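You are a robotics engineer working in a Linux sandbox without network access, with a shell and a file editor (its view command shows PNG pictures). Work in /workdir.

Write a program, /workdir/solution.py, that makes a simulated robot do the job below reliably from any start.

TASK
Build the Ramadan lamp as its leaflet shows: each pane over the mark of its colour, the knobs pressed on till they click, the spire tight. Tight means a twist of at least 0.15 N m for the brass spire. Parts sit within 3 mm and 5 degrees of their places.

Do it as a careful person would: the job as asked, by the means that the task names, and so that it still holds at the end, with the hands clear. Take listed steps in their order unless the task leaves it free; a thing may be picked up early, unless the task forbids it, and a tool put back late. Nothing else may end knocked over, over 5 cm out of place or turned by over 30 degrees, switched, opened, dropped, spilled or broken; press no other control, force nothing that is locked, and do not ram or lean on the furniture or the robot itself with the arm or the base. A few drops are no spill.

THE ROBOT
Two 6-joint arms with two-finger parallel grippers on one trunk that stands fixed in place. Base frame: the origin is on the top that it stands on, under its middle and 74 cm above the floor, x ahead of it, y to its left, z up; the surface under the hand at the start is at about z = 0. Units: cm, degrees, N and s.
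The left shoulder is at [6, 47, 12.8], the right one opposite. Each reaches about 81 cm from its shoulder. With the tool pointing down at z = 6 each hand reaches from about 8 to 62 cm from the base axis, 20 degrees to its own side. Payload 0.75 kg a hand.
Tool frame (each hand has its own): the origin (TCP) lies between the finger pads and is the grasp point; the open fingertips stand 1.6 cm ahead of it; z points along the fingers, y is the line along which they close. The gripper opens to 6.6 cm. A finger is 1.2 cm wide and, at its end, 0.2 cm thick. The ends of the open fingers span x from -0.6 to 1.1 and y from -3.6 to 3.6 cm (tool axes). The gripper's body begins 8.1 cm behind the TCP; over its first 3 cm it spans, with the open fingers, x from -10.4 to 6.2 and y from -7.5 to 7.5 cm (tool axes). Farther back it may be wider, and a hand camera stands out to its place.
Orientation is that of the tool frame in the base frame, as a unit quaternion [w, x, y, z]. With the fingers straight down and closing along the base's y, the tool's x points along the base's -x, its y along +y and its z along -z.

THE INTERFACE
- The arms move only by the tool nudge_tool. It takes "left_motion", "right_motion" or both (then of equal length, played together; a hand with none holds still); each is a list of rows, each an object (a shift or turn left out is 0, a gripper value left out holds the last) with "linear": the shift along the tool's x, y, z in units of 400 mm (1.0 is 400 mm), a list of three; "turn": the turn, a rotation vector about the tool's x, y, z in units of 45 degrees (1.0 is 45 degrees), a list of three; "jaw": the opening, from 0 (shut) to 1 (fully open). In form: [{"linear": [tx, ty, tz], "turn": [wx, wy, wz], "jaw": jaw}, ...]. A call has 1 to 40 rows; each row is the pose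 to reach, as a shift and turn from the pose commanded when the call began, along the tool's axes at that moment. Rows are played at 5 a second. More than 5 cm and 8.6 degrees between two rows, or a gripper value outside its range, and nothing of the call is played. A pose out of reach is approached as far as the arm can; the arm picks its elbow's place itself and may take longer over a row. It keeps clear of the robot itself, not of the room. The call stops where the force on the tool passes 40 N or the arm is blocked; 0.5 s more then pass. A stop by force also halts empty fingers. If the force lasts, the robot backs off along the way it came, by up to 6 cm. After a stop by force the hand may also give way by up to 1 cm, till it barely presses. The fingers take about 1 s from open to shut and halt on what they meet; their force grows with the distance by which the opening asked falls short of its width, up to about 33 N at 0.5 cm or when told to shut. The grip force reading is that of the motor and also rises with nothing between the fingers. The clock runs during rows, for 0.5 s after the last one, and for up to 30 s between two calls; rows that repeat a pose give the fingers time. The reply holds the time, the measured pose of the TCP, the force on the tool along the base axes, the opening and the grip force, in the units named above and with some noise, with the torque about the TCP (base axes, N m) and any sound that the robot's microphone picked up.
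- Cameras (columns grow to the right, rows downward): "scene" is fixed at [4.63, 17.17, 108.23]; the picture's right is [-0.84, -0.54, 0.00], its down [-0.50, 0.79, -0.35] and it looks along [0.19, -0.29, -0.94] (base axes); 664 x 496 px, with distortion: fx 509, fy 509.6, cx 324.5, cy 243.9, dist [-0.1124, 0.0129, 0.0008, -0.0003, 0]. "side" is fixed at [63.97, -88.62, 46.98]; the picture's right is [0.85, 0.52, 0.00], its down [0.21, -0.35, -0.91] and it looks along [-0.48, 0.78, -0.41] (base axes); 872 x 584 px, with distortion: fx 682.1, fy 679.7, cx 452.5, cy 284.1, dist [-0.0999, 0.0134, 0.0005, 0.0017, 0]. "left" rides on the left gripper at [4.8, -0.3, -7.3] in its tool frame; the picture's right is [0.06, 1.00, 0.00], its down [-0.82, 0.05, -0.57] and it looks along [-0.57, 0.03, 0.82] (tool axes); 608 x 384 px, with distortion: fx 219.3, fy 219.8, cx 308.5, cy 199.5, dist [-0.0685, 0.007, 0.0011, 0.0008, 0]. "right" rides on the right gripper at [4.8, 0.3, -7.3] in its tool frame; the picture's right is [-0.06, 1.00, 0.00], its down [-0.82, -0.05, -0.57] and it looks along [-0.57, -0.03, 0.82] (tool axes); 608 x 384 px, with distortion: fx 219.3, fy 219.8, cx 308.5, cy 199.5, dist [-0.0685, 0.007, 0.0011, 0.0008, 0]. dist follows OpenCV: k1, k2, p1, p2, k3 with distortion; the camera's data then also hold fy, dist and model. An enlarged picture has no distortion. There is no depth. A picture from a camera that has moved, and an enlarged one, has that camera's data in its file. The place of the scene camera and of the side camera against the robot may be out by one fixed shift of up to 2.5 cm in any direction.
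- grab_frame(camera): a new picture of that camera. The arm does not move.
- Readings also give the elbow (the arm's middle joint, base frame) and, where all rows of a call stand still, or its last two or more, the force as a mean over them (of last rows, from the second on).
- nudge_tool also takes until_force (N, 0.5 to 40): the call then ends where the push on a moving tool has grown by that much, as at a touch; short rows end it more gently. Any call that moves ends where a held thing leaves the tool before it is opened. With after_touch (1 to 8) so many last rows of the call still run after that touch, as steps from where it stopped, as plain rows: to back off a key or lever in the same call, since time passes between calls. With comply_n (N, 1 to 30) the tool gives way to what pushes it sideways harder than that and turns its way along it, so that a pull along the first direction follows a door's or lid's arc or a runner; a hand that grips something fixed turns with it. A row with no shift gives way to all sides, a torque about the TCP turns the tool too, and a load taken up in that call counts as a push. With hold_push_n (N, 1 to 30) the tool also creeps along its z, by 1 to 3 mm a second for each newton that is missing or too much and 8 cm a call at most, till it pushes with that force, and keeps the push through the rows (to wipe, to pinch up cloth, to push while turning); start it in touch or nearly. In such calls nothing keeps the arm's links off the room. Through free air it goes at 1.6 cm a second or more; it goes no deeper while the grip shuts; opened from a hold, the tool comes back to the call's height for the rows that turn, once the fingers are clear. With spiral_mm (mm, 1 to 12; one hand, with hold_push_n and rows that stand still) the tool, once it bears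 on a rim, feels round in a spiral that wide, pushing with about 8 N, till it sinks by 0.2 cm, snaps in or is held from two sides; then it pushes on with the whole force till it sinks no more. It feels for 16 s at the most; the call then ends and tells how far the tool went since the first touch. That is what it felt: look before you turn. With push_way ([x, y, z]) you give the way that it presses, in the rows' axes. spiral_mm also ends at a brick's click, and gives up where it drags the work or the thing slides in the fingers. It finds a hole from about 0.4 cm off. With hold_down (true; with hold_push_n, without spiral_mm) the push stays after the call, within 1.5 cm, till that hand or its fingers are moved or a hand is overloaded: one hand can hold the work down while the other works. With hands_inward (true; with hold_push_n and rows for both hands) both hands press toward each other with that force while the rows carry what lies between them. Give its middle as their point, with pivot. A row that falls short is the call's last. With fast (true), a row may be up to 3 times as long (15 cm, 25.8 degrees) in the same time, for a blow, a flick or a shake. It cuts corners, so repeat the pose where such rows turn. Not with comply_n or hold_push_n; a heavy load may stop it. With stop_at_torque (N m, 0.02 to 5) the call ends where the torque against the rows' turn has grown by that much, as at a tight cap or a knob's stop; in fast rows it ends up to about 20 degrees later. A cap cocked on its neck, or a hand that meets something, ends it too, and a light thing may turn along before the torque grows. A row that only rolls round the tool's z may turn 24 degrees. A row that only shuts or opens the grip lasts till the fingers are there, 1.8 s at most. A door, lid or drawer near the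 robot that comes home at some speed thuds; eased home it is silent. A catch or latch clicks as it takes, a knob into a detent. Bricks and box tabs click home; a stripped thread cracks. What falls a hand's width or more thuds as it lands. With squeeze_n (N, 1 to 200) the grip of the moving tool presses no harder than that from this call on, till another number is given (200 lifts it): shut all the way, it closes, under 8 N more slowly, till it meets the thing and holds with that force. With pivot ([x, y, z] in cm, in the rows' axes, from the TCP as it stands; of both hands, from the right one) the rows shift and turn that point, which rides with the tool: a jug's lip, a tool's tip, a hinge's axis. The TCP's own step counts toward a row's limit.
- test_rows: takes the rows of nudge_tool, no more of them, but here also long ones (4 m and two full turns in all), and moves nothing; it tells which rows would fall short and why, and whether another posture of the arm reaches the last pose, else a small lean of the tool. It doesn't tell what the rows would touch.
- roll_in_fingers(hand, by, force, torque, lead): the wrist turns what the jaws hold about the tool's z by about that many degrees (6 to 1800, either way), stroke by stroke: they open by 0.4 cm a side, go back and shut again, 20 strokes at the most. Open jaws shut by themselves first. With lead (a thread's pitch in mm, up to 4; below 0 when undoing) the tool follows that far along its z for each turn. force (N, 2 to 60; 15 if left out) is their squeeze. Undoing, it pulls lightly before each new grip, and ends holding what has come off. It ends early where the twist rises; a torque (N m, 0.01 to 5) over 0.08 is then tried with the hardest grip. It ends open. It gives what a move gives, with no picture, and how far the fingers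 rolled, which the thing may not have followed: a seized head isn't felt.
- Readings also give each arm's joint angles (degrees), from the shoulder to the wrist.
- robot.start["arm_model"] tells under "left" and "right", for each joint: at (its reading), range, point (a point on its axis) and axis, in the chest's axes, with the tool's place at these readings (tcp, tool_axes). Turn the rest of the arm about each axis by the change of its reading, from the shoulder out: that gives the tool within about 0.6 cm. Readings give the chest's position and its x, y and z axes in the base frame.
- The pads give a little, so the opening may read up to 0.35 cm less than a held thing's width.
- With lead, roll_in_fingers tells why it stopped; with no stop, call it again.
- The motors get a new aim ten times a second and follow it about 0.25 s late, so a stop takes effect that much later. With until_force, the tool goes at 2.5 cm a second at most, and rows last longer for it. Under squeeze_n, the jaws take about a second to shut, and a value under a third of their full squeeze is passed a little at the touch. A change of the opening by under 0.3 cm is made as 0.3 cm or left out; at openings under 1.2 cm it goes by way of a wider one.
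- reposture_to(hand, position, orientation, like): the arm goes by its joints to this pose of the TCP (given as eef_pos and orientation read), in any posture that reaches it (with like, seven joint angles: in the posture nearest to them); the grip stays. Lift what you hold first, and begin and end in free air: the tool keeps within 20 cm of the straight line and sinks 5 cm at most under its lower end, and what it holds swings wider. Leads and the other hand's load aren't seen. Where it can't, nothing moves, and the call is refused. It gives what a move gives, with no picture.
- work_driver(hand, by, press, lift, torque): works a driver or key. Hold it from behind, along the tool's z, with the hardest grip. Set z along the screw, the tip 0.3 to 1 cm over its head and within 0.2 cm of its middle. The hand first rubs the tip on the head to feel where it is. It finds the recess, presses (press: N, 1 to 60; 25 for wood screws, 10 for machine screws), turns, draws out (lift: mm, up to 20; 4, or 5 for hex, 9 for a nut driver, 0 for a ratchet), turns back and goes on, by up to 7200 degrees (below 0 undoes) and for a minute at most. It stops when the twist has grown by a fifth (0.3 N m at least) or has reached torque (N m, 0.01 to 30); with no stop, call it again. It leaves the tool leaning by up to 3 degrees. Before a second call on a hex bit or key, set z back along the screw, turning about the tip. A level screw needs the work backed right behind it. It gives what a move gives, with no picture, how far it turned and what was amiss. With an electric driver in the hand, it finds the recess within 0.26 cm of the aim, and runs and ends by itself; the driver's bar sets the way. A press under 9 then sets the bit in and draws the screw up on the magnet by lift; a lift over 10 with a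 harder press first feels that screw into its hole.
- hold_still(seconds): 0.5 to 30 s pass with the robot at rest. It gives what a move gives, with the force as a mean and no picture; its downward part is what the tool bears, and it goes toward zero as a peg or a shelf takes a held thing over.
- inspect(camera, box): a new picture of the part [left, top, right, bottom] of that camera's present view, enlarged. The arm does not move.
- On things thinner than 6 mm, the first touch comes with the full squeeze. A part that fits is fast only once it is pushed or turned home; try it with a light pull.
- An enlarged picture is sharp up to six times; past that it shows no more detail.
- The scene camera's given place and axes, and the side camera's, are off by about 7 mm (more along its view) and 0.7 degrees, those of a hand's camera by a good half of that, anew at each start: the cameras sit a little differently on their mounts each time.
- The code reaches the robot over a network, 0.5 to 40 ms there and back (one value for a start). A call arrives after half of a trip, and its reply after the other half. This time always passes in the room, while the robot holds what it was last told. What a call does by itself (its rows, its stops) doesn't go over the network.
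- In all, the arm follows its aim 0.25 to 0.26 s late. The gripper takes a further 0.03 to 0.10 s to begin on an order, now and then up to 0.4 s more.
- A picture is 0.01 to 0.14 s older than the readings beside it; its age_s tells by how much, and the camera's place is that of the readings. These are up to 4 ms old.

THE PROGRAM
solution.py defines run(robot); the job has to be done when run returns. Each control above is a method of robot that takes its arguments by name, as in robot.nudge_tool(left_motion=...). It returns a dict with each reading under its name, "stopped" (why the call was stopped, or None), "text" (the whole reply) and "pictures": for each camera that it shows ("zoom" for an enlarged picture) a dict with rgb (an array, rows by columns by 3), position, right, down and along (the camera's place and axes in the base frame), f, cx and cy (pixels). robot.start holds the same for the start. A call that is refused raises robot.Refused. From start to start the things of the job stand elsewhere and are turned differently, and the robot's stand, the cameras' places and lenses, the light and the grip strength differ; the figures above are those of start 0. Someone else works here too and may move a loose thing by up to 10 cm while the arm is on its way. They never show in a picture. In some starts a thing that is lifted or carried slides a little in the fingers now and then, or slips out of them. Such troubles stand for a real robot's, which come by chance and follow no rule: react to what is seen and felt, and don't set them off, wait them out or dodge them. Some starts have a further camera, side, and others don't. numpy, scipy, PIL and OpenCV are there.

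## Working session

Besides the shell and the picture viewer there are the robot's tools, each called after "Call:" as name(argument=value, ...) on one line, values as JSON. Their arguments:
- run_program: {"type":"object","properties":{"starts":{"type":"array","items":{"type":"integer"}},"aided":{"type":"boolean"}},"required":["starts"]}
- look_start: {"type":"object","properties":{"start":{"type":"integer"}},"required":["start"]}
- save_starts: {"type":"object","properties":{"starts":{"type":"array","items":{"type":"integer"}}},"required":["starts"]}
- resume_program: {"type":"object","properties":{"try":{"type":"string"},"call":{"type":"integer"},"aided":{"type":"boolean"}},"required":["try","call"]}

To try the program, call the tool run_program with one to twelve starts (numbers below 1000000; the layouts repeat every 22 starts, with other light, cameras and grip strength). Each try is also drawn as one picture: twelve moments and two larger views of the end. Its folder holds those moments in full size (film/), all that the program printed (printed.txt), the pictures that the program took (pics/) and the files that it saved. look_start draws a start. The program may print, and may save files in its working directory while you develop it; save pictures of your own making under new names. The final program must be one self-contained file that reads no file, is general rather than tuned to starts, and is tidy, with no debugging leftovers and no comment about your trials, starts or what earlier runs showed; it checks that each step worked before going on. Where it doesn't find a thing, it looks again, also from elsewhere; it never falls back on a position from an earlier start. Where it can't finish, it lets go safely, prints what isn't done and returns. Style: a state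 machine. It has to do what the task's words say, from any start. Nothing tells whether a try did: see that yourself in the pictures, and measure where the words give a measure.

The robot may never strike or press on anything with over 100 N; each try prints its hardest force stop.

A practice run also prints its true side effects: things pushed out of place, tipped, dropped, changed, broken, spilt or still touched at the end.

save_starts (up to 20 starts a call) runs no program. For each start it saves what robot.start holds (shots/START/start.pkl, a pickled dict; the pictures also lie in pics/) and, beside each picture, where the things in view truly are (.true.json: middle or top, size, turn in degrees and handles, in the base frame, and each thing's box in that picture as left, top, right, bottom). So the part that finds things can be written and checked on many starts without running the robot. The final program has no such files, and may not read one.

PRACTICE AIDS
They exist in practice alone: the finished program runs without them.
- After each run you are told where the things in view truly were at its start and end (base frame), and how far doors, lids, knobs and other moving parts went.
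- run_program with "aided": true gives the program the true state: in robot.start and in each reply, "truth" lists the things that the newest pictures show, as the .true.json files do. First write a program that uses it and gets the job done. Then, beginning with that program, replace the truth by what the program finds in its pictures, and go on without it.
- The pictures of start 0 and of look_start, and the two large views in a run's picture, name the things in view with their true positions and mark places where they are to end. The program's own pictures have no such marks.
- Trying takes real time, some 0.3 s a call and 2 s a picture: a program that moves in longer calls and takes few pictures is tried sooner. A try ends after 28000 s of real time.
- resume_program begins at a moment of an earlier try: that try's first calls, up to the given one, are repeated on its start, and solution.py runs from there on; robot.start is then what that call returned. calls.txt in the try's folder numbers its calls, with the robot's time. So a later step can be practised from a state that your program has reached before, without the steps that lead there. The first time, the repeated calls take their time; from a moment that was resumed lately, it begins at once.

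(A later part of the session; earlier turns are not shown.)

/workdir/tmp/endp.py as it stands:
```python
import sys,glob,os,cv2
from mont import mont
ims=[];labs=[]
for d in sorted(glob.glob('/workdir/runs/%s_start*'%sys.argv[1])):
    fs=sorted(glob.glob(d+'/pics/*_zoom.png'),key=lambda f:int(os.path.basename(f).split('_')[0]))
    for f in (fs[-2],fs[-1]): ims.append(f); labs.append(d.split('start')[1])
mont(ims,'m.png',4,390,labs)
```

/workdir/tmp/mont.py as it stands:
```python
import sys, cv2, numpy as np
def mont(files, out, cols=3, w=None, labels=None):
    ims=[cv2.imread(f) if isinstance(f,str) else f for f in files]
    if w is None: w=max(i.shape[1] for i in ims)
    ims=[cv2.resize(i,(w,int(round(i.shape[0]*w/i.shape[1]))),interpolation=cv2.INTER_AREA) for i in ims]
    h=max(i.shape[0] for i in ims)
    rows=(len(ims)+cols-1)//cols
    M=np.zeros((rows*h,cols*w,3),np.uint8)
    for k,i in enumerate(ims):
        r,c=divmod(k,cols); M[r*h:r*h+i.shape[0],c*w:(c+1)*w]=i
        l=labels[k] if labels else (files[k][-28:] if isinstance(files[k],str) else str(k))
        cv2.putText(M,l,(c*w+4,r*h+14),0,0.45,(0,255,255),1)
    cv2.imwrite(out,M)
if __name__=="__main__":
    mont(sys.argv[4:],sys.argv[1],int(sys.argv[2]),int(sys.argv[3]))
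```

```bash
cd /workdir; python build.py; diff tmp/final_v1.py solution.py; python -c "import solution; print('ok')"; rm -rf __pycache__; cp solution.py tmp/final_v2.py
```

```text
unused: []
2414 lines; longest 138
340a341
>         self.table_hue = None  # as its camera shows it
521d521
< TABLE_HUE = np.array([-0.23, 0.11], np.float32)  # logarithms of red and of blue over green
578a579,583
>     def hue_and_light(self):
>         """For each pixel the logarithms of red and of blue over green, and that of green."""
>         logs = np.log(self.smooth() + 6)
>         return logs[..., ::2] - logs[..., 1:2], logs[..., 1]
> 
582,584c587,588
<         logs = np.log(self.smooth() + 6)
<         hue, light = logs[..., ::2] - logs[..., 1:2], logs[..., 1]
<         table = norm(hue[::6, ::6] - TABLE_HUE) < 0.13
---
>         hue, light = self.hue_and_light()
>         table = norm(hue[::6, ::6] - self.arm.table_hue) < 0.13
586c590,591
<         warm, cold = np.moveaxis(hue - (np.median(hue[::6, ::6][table], 0) if table.mean() > 0.05 else TABLE_HUE), -1, 0)
---
>         standard = np.median(hue[::6, ::6][table], 0) if table.mean() > 0.05 else self.arm.table_hue
>         warm, cold = np.moveaxis(hue - standard, -1, 0)
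798a804,813
> def find_table_hue(views):
>     """The hue that the table, the bluest large thing in sight, has in a camera's wide views."""
>     hues = np.vstack([view.hue_and_light()[0][::6, ::6].reshape(-1, 2) for view in views])
>     blueness = hues[:, 1] - hues[:, 0]
>     hue = np.median(hues[blueness > np.percentile(blueness, 85)], 0)
>     for _ in range(4):
>         hue = np.median(hues[norm(hues - hue) < 0.1], 0)
>     return hue
> 
> 
1433c1448
<     def candidates(self, kind):
---
>     def candidates(self, kind, strictness):
1447c1462
<         while best.max() > (0.12 if kind.shape is PANE else 0.28):  # seen edge-on, a pane shows little colour
---
>         while best.max() > strictness * (0.12 if kind.shape is PANE else 0.28):  # seen edge-on, a pane shows little colour
1480c1495
< def take_stock(bench, views):
---
> def take_stock(bench, views, strictness=1.0):
1488c1503
<         for pose in itertools.islice(survey.candidates(kind), kind.count + 3):
---
>         for pose in itertools.islice(survey.candidates(kind, strictness), kind.count + 3):
1496c1511
<             if fits > 0.4:
---
>             if fits > 0.4 * strictness:
2167a2183,2184
>         for arm in bench.arms:
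>             arm.table_hue = find_table_hue([view for view in views if view.arm is arm])
2246c2263
<         take_stock(bench, views)
---
>         take_stock(bench, views, 1 if near else np.interp(bench.setbacks, [2, 7], [1, 0.65]))
2253c2270,2271
<         if seat and not seat.thing and seat.kind.name in missing:
---
>         was_there = seat and norm((self.move.thing.pose - bench.pose_of(seat))[:2, 3]) < 3
>         if was_there and not seat.thing and seat.kind.name in missing:
ok
```

Call:
run_program(starts=[110,111,112,113,114,115,130,131])

```text
start 110: the program ran to its end; ended at 2594 s after 2297 calls; force stops 0; side effects: none; picture: runs/050_start110/film.png
truly, at the start (base frame, cm): six-sided frame middle [29.8, 0.2, 7.3], turned -79.0 degrees; battery candle middle [42.9, 3.2, 4.3], turned 54.0 degrees; red pane middle [37.0, 36.1, 5.7], turned -6.0 degrees; green pane middle [35.6, 23.6, 5.7], turned -6.0 degrees; red pane middle [36.6, 32.0, 5.7], turned -6.0 degrees; green pane middle [35.2, 19.4, 5.7], turned -6.0 degrees; red pane middle [36.1, 27.8, 5.7], turned -6.0 degrees; green pane middle [34.7, 15.3, 5.7], turned -6.0 degrees; six-sided collar middle [42.2, -23.7, 1.7], turned -95.0 degrees; brass dome middle [38.5, -50.7, 5.9], turned 92.0 degrees; large blue bead middle [23.2, 35.8, 1.1], turned -105.0 degrees; small white bead middle [18.8, 19.7, 0.8], turned 31.0 degrees; corner knob middle [11.9, -35.8, 0.6], turned 147.0 degrees; corner knob middle [17.6, 4.9, 0.6], turned -168.0 degrees; corner knob middle [10.7, -19.2, 0.6], turned -5.0 degrees; corner knob middle [32.1, -12.6, 0.6], turned -102.0 degrees
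truly, at the end (base frame, cm): six-sided frame middle [19.0, 5.3, 7.3], turned -83.0 degrees; battery candle middle [19.1, 5.3, 7.9], turned 49.0 degrees; red pane middle [13.5, 4.7, 8.1], turned -83.0 degrees; green pane middle [15.7, 9.7, 8.1], turned -143.0 degrees; red pane middle [21.3, 10.4, 8.1], turned -23.0 degrees; green pane middle [16.8, 0.2, 8.1], turned -23.0 degrees; red pane middle [22.4, 0.8, 8.1], turned -143.0 degrees; green pane middle [24.6, 6.0, 8.1], turned -84.0 degrees; six-sided collar middle [19.0, 5.3, 13.2], turned -84.0 degrees; brass dome middle [19.0, 5.3, 18.9], turned 155.0 degrees; large blue bead middle [19.0, 5.3, 21.3], turned -145.0 degrees; small white bead middle [19.0, 5.3, 23.2], turned 27.0 degrees; corner knob middle [24.2, 9.1, 14.9], turned 39.0 degrees; corner knob middle [13.9, 1.4, 14.9], turned -6.0 degrees; corner knob middle [13.1, 7.8, 14.9], turned 172.0 degrees; corner knob middle [25.0, 2.7, 14.9], turned -65.0 degrees
Setback at 1368 s: the knob is not home.
The spire is tightened with 0.32 N m.
The lamp is built.

start 111: the program ran to its end; ended at 2655 s after 2300 calls; force stops 0; side effects: none; picture: runs/050_start111/film.png
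truly, at the start (base frame, cm): six-sided frame middle [32.7, -1.4, 7.3], turned -89.0 degrees; battery candle middle [41.2, 12.9, 4.3], turned 76.0 degrees; red pane middle [32.1, 32.9, 5.7], turned -3.0 degrees; green pane middle [31.4, 20.4, 5.7], turned -3.0 degrees; red pane middle [31.9, 28.7, 5.7], turned -3.0 degrees; green pane middle [31.1, 16.2, 5.7], turned -3.0 degrees; red pane middle [31.6, 24.5, 5.7], turned -3.0 degrees; green pane middle [30.8, 12.0, 5.7], turned -3.0 degrees; six-sided collar middle [40.9, -22.3, 1.7], turned -89.0 degrees; brass dome middle [45.0, -42.1, 5.9], turned -14.0 degrees; large blue bead middle [40.4, 20.1, 1.1], turned 45.0 degrees; small white bead middle [22.6, 10.6, 0.8], turned 36.0 degrees; corner knob middle [9.4, 3.6, 0.6], turned 158.0 degrees; corner knob middle [18.7, -4.0, 0.6], turned -118.0 degrees; corner knob middle [29.2, -13.2, 1.9], turned -73.0 degrees; corner knob middle [47.1, 4.3, 0.6], turned 125.0 degrees
truly, at the end (base frame, cm): six-sided frame middle [16.2, 4.2, 7.3], turned -95.0 degrees; battery candle middle [16.2, 4.1, 7.9], turned 53.0 degrees; red pane middle [10.7, 4.7, 8.1], turned -95.0 degrees; green pane middle [13.0, -0.4, 8.1], turned -35.0 degrees; red pane middle [19.5, 8.7, 8.1], turned -35.0 degrees; green pane middle [13.9, 9.3, 8.1], turned -155.0 degrees; red pane middle [18.6, -0.9, 8.1], turned 24.0 degrees; green pane middle [21.8, 3.7, 8.1], turned -95.0 degrees; six-sided collar middle [16.2, 4.2, 13.2], turned -36.0 degrees; brass dome middle [16.2, 4.2, 18.9], turned 83.0 degrees; large blue bead middle [16.2, 4.2, 21.3], turned -4.0 degrees; small white bead middle [16.2, 4.2, 23.2], turned -32.0 degrees; corner knob middle [10.3, 1.5, 14.9], turned -94.0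 degrees; corner knob middle [21.5, 0.5, 14.9], turned -47.0 degrees; corner knob middle [16.8, 10.6, 14.9], turned -32.0 degrees; corner knob middle [15.6, -2.3, 14.9], turned -3.0 degrees
Setback at 449 s: the knob is not where it was.
Setback at 1559 s: the knob is not home.
Setback at 2255 s: the left arm was stopped: out of reach.
Setback at 2274 s: the left arm was stopped: out of reach.
The spire is tightened with 0.38 N m.
The lamp is built.

start 112: the program ran to its end; ended at 2586 s after 2356 calls; force stops 0; side effects: none; picture: runs/050_start112/film.png
truly, at the start (base frame, cm): six-sided frame middle [38.5, -11.6, 7.3], turned 1.0 degrees; battery candle middle [30.7, 26.2, 4.3], turned -163.0 degrees; red pane middle [47.5, 26.8, 5.7], turned -20.0 degrees; green pane middle [43.1, 15.0, 5.7], turned -20.0 degrees; red pane middle [46.0, 22.9, 5.7], turned -20.0 degrees; green pane middle [41.6, 11.0, 5.7], turned -20.0 degrees; red pane middle [44.6, 18.9, 5.7], turned -20.0 degrees; green pane middle [40.2, 7.1, 5.7], turned -20.0 degrees; six-sided collar middle [40.4, -32.5, 1.7], turned -98.0 degrees; brass dome middle [41.6, -55.7, 5.9], turned 108.0 degrees; large blue bead middle [32.4, 16.5, 1.1], turned -90.0 degrees; small white bead middle [16.5, 14.5, 0.8], turned -141.0 degrees; corner knob middle [11.6, -22.3, 0.6], turned 73.0 degrees; corner knob middle [22.9, 1.1, 0.6], turned -19.0 degrees; corner knob middle [25.5, -17.1, 0.6], turned 114.0 degrees; corner knob middle [18.7, -11.8, 0.6], turned -11.0 degrees
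truly, at the end (base frame, cm): six-sided frame middle [17.7, 3.6, 7.3], turned 33.0 degrees; battery candle middle [17.7, 3.7, 7.9], turned 147.0 degrees; red pane middle [12.1, 3.4, 8.1], turned -86.0 degrees; green pane middle [15.2, -1.4, 8.1], turned -27.0 degrees; red pane middle [20.8, -1.0, 8.1], turned 33.0 degrees; green pane middle [14.6, 8.3, 8.1], turned -147.0 degrees; red pane middle [20.2, 8.6, 8.1], turned -27.0 degrees; green pane middle [23.3, 4.0, 8.1], turned -87.0 degrees; six-sided collar middle [17.7, 3.6, 13.2], turned -27.0 degrees; brass dome middle [17.7, 3.6, 18.9], turned -148.0 degrees; large blue bead middle [17.7, 3.6, 21.3], turned -100.0 degrees; small white bead middle [17.6, 3.6, 23.2], turned 110.0 degrees; corner knob middle [23.1, 7.2, 14.9], turned -23.0 degrees; corner knob middle [17.3, 10.1, 14.9], turned 110.0 degrees; corner knob middle [18.1, -2.8, 14.9], turned 6.0 degrees; corner knob middle [12.3, 0.1, 14.9], turned -9.0 degrees
The spire is tightened with 0.43 N m.
The lamp is built.

start 113: the program ran to its end; ended at 2282 s after 2116 calls; force stops 0; side effects: none; picture: runs/050_start113/film.png
truly, at the start (base frame, cm): six-sided frame middle [19.8, 6.6, 7.3], turned -28.0 degrees; battery candle middle [9.6, 30.6, 4.3], turned 31.0 degrees; red pane middle [38.8, 37.1, 5.7], turned -7.0 degrees; green pane middle [37.3, 24.6, 5.7], turned -7.0 degrees; red pane middle [38.3, 33.0, 5.7], turned -7.0 degrees; green pane middle [36.7, 20.4, 5.7], turned -7.0 degrees; red pane middle [37.8, 28.8, 5.7], turned -7.0 degrees; green pane middle [36.2, 16.3, 5.7], turned -7.0 degrees; six-sided collar middle [41.5, -21.0, 1.7], turned -90.0 degrees; brass dome middle [46.2, -38.0,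 5.9], turned -41.0 degrees; large blue bead middle [42.5, 0.9, 1.1], turned -37.0 degrees; small white bead middle [34.4, 1.8, 0.8], turned 53.0 degrees; corner knob middle [12.2, -12.8, 0.6], turned 0.0 degrees; corner knob middle [15.5, -31.4, 1.8], turned -86.0 degrees; corner knob middle [26.7, -33.6, 0.6], turned 17.0 degrees; corner knob middle [38.9, -6.6, 0.6], turned -49.0 degrees
truly, at the end (base frame, cm): six-sided frame middle [15.9, 8.3, 7.3], turned -21.0 degrees; battery candle middle [15.9, 8.2, 7.9], turned 66.0 degrees; red pane middle [21.5, 9.0, 8.1], turned -82.0 degrees; green pane middle [19.4, 3.9, 8.1], turned -141.0 degrees; red pane middle [13.9, 3.0, 8.1], turned -21.0 degrees; green pane middle [10.4, 7.4, 8.1], turned -82.0 degrees; red pane middle [12.4, 12.6, 8.1], turned -141.0 degrees; green pane middle [18.0, 13.4, 8.1], turned -21.0 degrees; six-sided collar middle [15.9, 8.3, 13.2], turned 38.0 degrees; brass dome middle [15.9, 8.2, 18.9], turned 38.0 degrees; large blue bead middle [15.9, 8.2, 21.3], turned -67.0 degrees; small white bead middle [15.9, 8.2, 23.2], turned 32.0 degrees; corner knob middle [16.9, 1.9, 14.9], turned 168.0 degrees; corner knob middle [21.0, 12.3, 14.9], turned -47.0 degrees; corner knob middle [9.9, 10.6, 14.9], turned -61.0 degrees; corner knob middle [14.9, 14.6, 14.9], turned 58.0 degrees
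Setback at 286 s: the frame is not where it was.
Setback at 1365 s: the knob is not home.
Setback at 1537 s: the knob is not home.
The spire is tightened with 0.27 N m.
The lamp is built.

start 114: the program ran to its end; ended at 2558 s after 2245 calls; force stops 0; side effects: none; picture: runs/050_start114/film.png
truly, at the start (base frame, cm): six-sided frame middle [16.7, -1.5, 7.3], turned 91.0 degrees; battery candle middle [36.0, 3.4, 4.3], turned -79.0 degrees; red pane middle [29.5, 39.3, 5.7], turned 0.0 degrees; green pane middle [29.5, 26.7, 5.7], turned 0.0 degrees; red pane middle [29.5, 35.1, 5.7], turned 0.0 degrees; green pane middle [29.4, 22.5, 5.7], turned 0.0 degrees; red pane middle [29.5, 30.9, 5.7], turned 0.0 degrees; green pane middle [29.4, 18.3, 5.7], turned 0.0 degrees; six-sided collar middle [36.5, -19.5, 1.7], turned -85.0 degrees; brass dome middle [30.8, -37.1, 5.9], turned -179.0 degrees; large blue bead middle [23.6, 10.9, 1.1], turned -1.0 degrees; small white bead middle [20.3, 48.5, 0.8], turned 144.0 degrees; corner knob middle [28.3, 5.7, 0.6], turned 29.0 degrees; corner knob middle [12.3, -31.7, 0.6], turned -119.0 degrees; corner knob middle [31.6, -2.1, 0.6], turned 93.0 degrees; corner knob middle [6.0, -9.0, 0.6], turned 154.0 degrees
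truly, at the end (base frame, cm): six-sided frame middle [15.2, 7.4, 7.3], turned 91.0 degrees; battery candle middle [15.2, 7.4, 7.9], turned -107.0 degrees; red pane middle [20.9, 7.4, 8.1], turned -89.0 degrees; green pane middle [18.1, 2.6, 8.1], turned -148.0 degrees; red pane middle [12.4, 12.2, 8.1], turned -149.0 degrees; green pane middle [18.0, 12.3, 8.1], turned -29.0 degrees; red pane middle [12.5, 2.5, 8.1], turned -29.0 degrees; green pane middle [9.6, 7.3, 8.1], turned -88.0 degrees; six-sided collar middle [15.2, 7.4, 13.2], turned -89.0 degrees; brass dome middle [15.2, 7.4, 18.9], turned -151.0 degrees; large blue bead middle [15.2, 7.5, 21.3], turned -136.0 degrees; small white bead middle [15.2, 7.4, 23.2], turned -21.0 degrees; corner knob middle [15.1, 13.9, 14.9], turned 23.0 degrees; corner knob middle [9.6, 10.6, 14.9], turned 39.0 degrees; corner knob middle [15.3, 0.9, 14.9], turned -68.0 degrees; corner knob middle [20.9, 4.3, 14.9], turned -13.0 degrees
Setback at 891 s: the green pane is not where it was.
Setback at 1322 s: the knob is not home.
Setback at 1537 s: the fingers have not got the knob.
Setback at 1813 s: the right arm was stopped: out of reach.
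Setback at 1831 s: the right arm was stopped: out of reach.
Setback at 1872 s: the right arm was stopped: stopped in row 8 (right hand): the held thing left the tool.
The spire is tightened with 0.41 N m.
The lamp is built.

start 115: the program ran to its end; ended at 2398 s after 2141 calls; force stops 0; side effects: none; picture: runs/050_start115/film.png
truly, at the start (base frame, cm): six-sided frame middle [27.4, 10.0, 7.3], turned 2.0 degrees; battery candle middle [26.8, 25.5, 4.3], turned -31.0 degrees; red pane middle [44.6, 47.1, 5.7], turned -12.0 degrees; green pane middle [41.8, 34.8, 5.7], turned -12.0 degrees; red pane middle [43.7, 43.0, 5.7], turned -12.0 degrees; green pane middle [40.9, 30.7, 5.7], turned -12.0 degrees; red pane middle [42.7, 38.9, 5.7], turned -12.0 degrees; green pane middle [40.0, 26.6, 5.7], turned -12.0 degrees; six-sided collar middle [38.3, -8.7, 1.7], turned -82.0 degrees; brass dome middle [45.8, -31.6, 5.9], turned -75.0 degrees; large blue bead middle [41.2, 13.8, 1.1], turned -19.0 degrees; small white bead middle [38.9, 54.7, 0.8], turned -160.0 degrees; corner knob middle [8.7, 1.5, 0.6], turned -173.0 degrees; corner knob middle [40.4, 18.7, 0.6], turned -136.0 degrees; corner knob middle [28.1, -23.3, 0.6], turned 49.0 degrees; corner knob middle [11.4, -23.3, 0.6], turned 121.0 degrees
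truly, at the end (base frame, cm): six-sided frame middle [26.9, 8.6, 7.3], turned 3.0 degrees; battery candle middle [26.9, 8.5, 7.9], turned -55.0 degrees; red pane middle [31.6, 11.6, 8.1], turned -57.0 degrees; green pane middle [22.2, 5.6, 8.1], turned -57.0 degrees; red pane middle [27.1, 3.0, 8.1], turned 3.0 degrees; green pane middle [26.6, 14.2, 8.1], turned 3.0 degrees; red pane middle [21.9, 11.1, 8.1], turned -117.0 degrees; green pane middle [31.9, 6.1, 8.1], turned -117.0 degrees; six-sided collar middle [26.9, 8.6, 13.2], turned -118.0 degrees; brass dome middle [26.9, 8.6, 18.9], turned 1.0 degrees; large blue bead middle [26.9, 8.5, 21.3], turned -88.0 degrees; small white bead middle [26.8, 8.5, 23.2], turned 109.0 degrees; corner knob middle [29.8, 14.3, 14.9], turned 8.0 degrees; corner knob middle [33.3, 8.9, 14.9], turned 68.0 degrees; corner knob middle [30.4, 3.1, 14.9], turned -25.0 degrees; corner knob middle [20.4, 8.2, 14.9], turned -142.0 degrees
Setback at 1606 s: the knob is not where it was.
The spire is tightened with 0.44 N m.
The lamp is built.

start 130: the program ran to its end; ended at 2758 s after 2561 calls; force stops 0; side effects: none; picture: runs/050_start130/film.png
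truly, at the start (base frame, cm): six-sided frame middle [44.2, -8.5, 7.3], turned -90.0 degrees; battery candle middle [46.1, 8.5, 4.3], turned -165.0 degrees; red pane middle [36.5, 26.9, 5.7], turned 1.0 degrees; green pane middle [36.8, 14.3, 5.7], turned 1.0 degrees; red pane middle [36.6, 22.7, 5.7], turned 1.0 degrees; green pane middle [36.9, 10.1, 5.7], turned 1.0 degrees; red pane middle [36.7, 18.5, 5.7], turned 1.0 degrees; green pane middle [37.0, 5.9, 5.7], turned 1.0 degrees; six-sided collar middle [43.3, -30.5, 1.7], turned -96.0 degrees; brass dome middle [53.3, -51.9, 5.9], turned 121.0 degrees; large blue bead middle [46.7, 19.8, 1.1], turned 135.0 degrees; small white bead middle [22.1, 6.5, 0.8], turned -139.0 degrees; corner knob middle [31.5, -12.7, 0.6], turned -56.0 degrees; corner knob middle [28.7, -27.3, 0.6], turned -143.0 degrees; corner knob middle [19.0, -9.3, 0.6], turned 10.0 degrees; corner knob middle [20.4, -33.9, 1.9], turned 70.0 degrees
truly, at the end (base frame, cm): six-sided frame middle [21.6, 6.6, 7.3], turned -120.0 degrees; battery candle middle [21.6, 6.5, 7.9], turned -171.0 degrees; red pane middle [21.5, 1.0, 8.1], turned 1.0 degrees; green pane middle [21.5, 12.2, 8.1], turned 0.0 degrees; red pane middle [16.7, 9.4, 8.1], turned -120.0 degrees; green pane middle [16.7, 3.8, 8.1], turned -60.0 degrees; red pane middle [26.4, 9.4, 8.1], turned -60.0 degrees; green pane middle [26.5, 3.9, 8.1], turned 60.0 degrees; six-sided collar middle [21.6, 6.6, 13.2], turned -120.0 degrees; brass dome middle [21.6, 6.6, 18.9], turned 179.0 degrees; large blue bead middle [21.6, 6.7, 21.3], turned 150.0 degrees; small white bead middle [21.6, 6.7, 23.2], turned -142.0 degrees; corner knob middle [24.8, 12.2, 14.9], turned 136.0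 degrees; corner knob middle [15.1, 6.6, 14.9], turned -103.0 degrees; corner knob middle [24.8, 1.0, 14.9], turned -14.0 degrees; corner knob middle [18.3, 12.2, 14.9], turned -116.0 degrees
Setback at 440 s: the knob is not where it was.
Setback at 1450 s: the green pane does not go in.
The spire is tightened with 0.34 N m.
The lamp is built.

start 131: the program ran to its end; ended at 2357 s after 2151 calls; force stops 0; side effects: none; picture: runs/050_start131/film.png
truly, at the start (base frame, cm): six-sided frame middle [15.1, 3.0, 7.3], turned 92.0 degrees; battery candle middle [36.9, 16.3, 4.3], turned -55.0 degrees; red pane middle [27.1, 38.2, 5.7], turned -8.0 degrees; green pane middle [25.2, 25.7, 5.7], turned -8.0 degrees; red pane middle [26.4, 34.0, 5.7], turned -8.0 degrees; green pane middle [24.6, 21.5, 5.7], turned -8.0 degrees; red pane middle [25.8, 29.9, 5.7], turned -8.0 degrees; green pane middle [24.0, 17.4, 5.7], turned -8.0 degrees; six-sided collar middle [27.8, -17.9, 1.7], turned -102.0 degrees; brass dome middle [25.9, -42.1, 5.9], turned -78.0 degrees; large blue bead middle [33.6, -1.2, 1.1], turned 64.0 degrees; small white bead middle [36.8, 39.9, 0.8], turned -68.0 degrees; corner knob middle [8.6, -9.9, 0.6], turned 176.0 degrees; corner knob middle [13.8, -29.8, 1.9], turned -106.0 degrees; corner knob middle [42.1, -29.4, 0.6], turned -19.0 degrees; corner knob middle [-0.5, -8.8, 0.6], turned 71.0 degrees
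truly, at the end (base frame, cm): six-sided frame middle [16.9, 5.1, 7.3], turned 90.0 degrees; battery candle middle [16.9, 5.0, 7.9], turned -90.0 degrees; red pane middle [22.6, 5.1, 8.1], turned -90.0 degrees; green pane middle [19.8, 0.2, 8.1], turned -150.0 degrees; red pane middle [14.2, 10.0, 8.1], turned -150.0 degrees; green pane middle [19.8, 9.9, 8.1], turned -30.0 degrees; red pane middle [14.1, 0.4, 8.1], turned -30.0 degrees; green pane middle [11.4, 5.1, 8.1], turned -91.0 degrees; six-sided collar middle [16.9, 5.1, 13.2], turned -91.0 degrees; brass dome middle [16.9, 5.2, 18.9], turned -32.0 degrees; large blue bead middle [16.9, 5.2, 21.3], turned 54.0 degrees; small white bead middle [16.9, 5.2, 23.2], turned -129.0 degrees; corner knob middle [22.6, 8.3, 14.9], turned -13.0 degrees; corner knob middle [22.5, 1.8, 14.9], turned -9.0 degrees; corner knob middle [17.0, 11.6, 14.9], turned -13.0 degrees; corner knob middle [11.4, 8.4, 14.9], turned 139.0 degrees
Setback at 1100 s: the knob is not home.
Setback at 1467 s: the knob is not home.
Setback at 1655 s: the knob is not home.
The spire is tightened with 0.33 N m.
The lamp is built.
```

```bash
cd /workdir/tmp; python endp.py 050; python - <<'E'
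import glob,cv2
from mont import mont
ims=[];labs=[]
for d in sorted(glob.glob('/workdir/runs/050_start*')):
    f=sorted(glob.glob(d+'/film/*.png'))[-1]; ims.append(f); labs.append(d[-3:])
print(cv2.imread(ims[0]).shape)
mont(ims,'m2.png',4,400,labs)
E
```

```text
(400, 640, 3)
```

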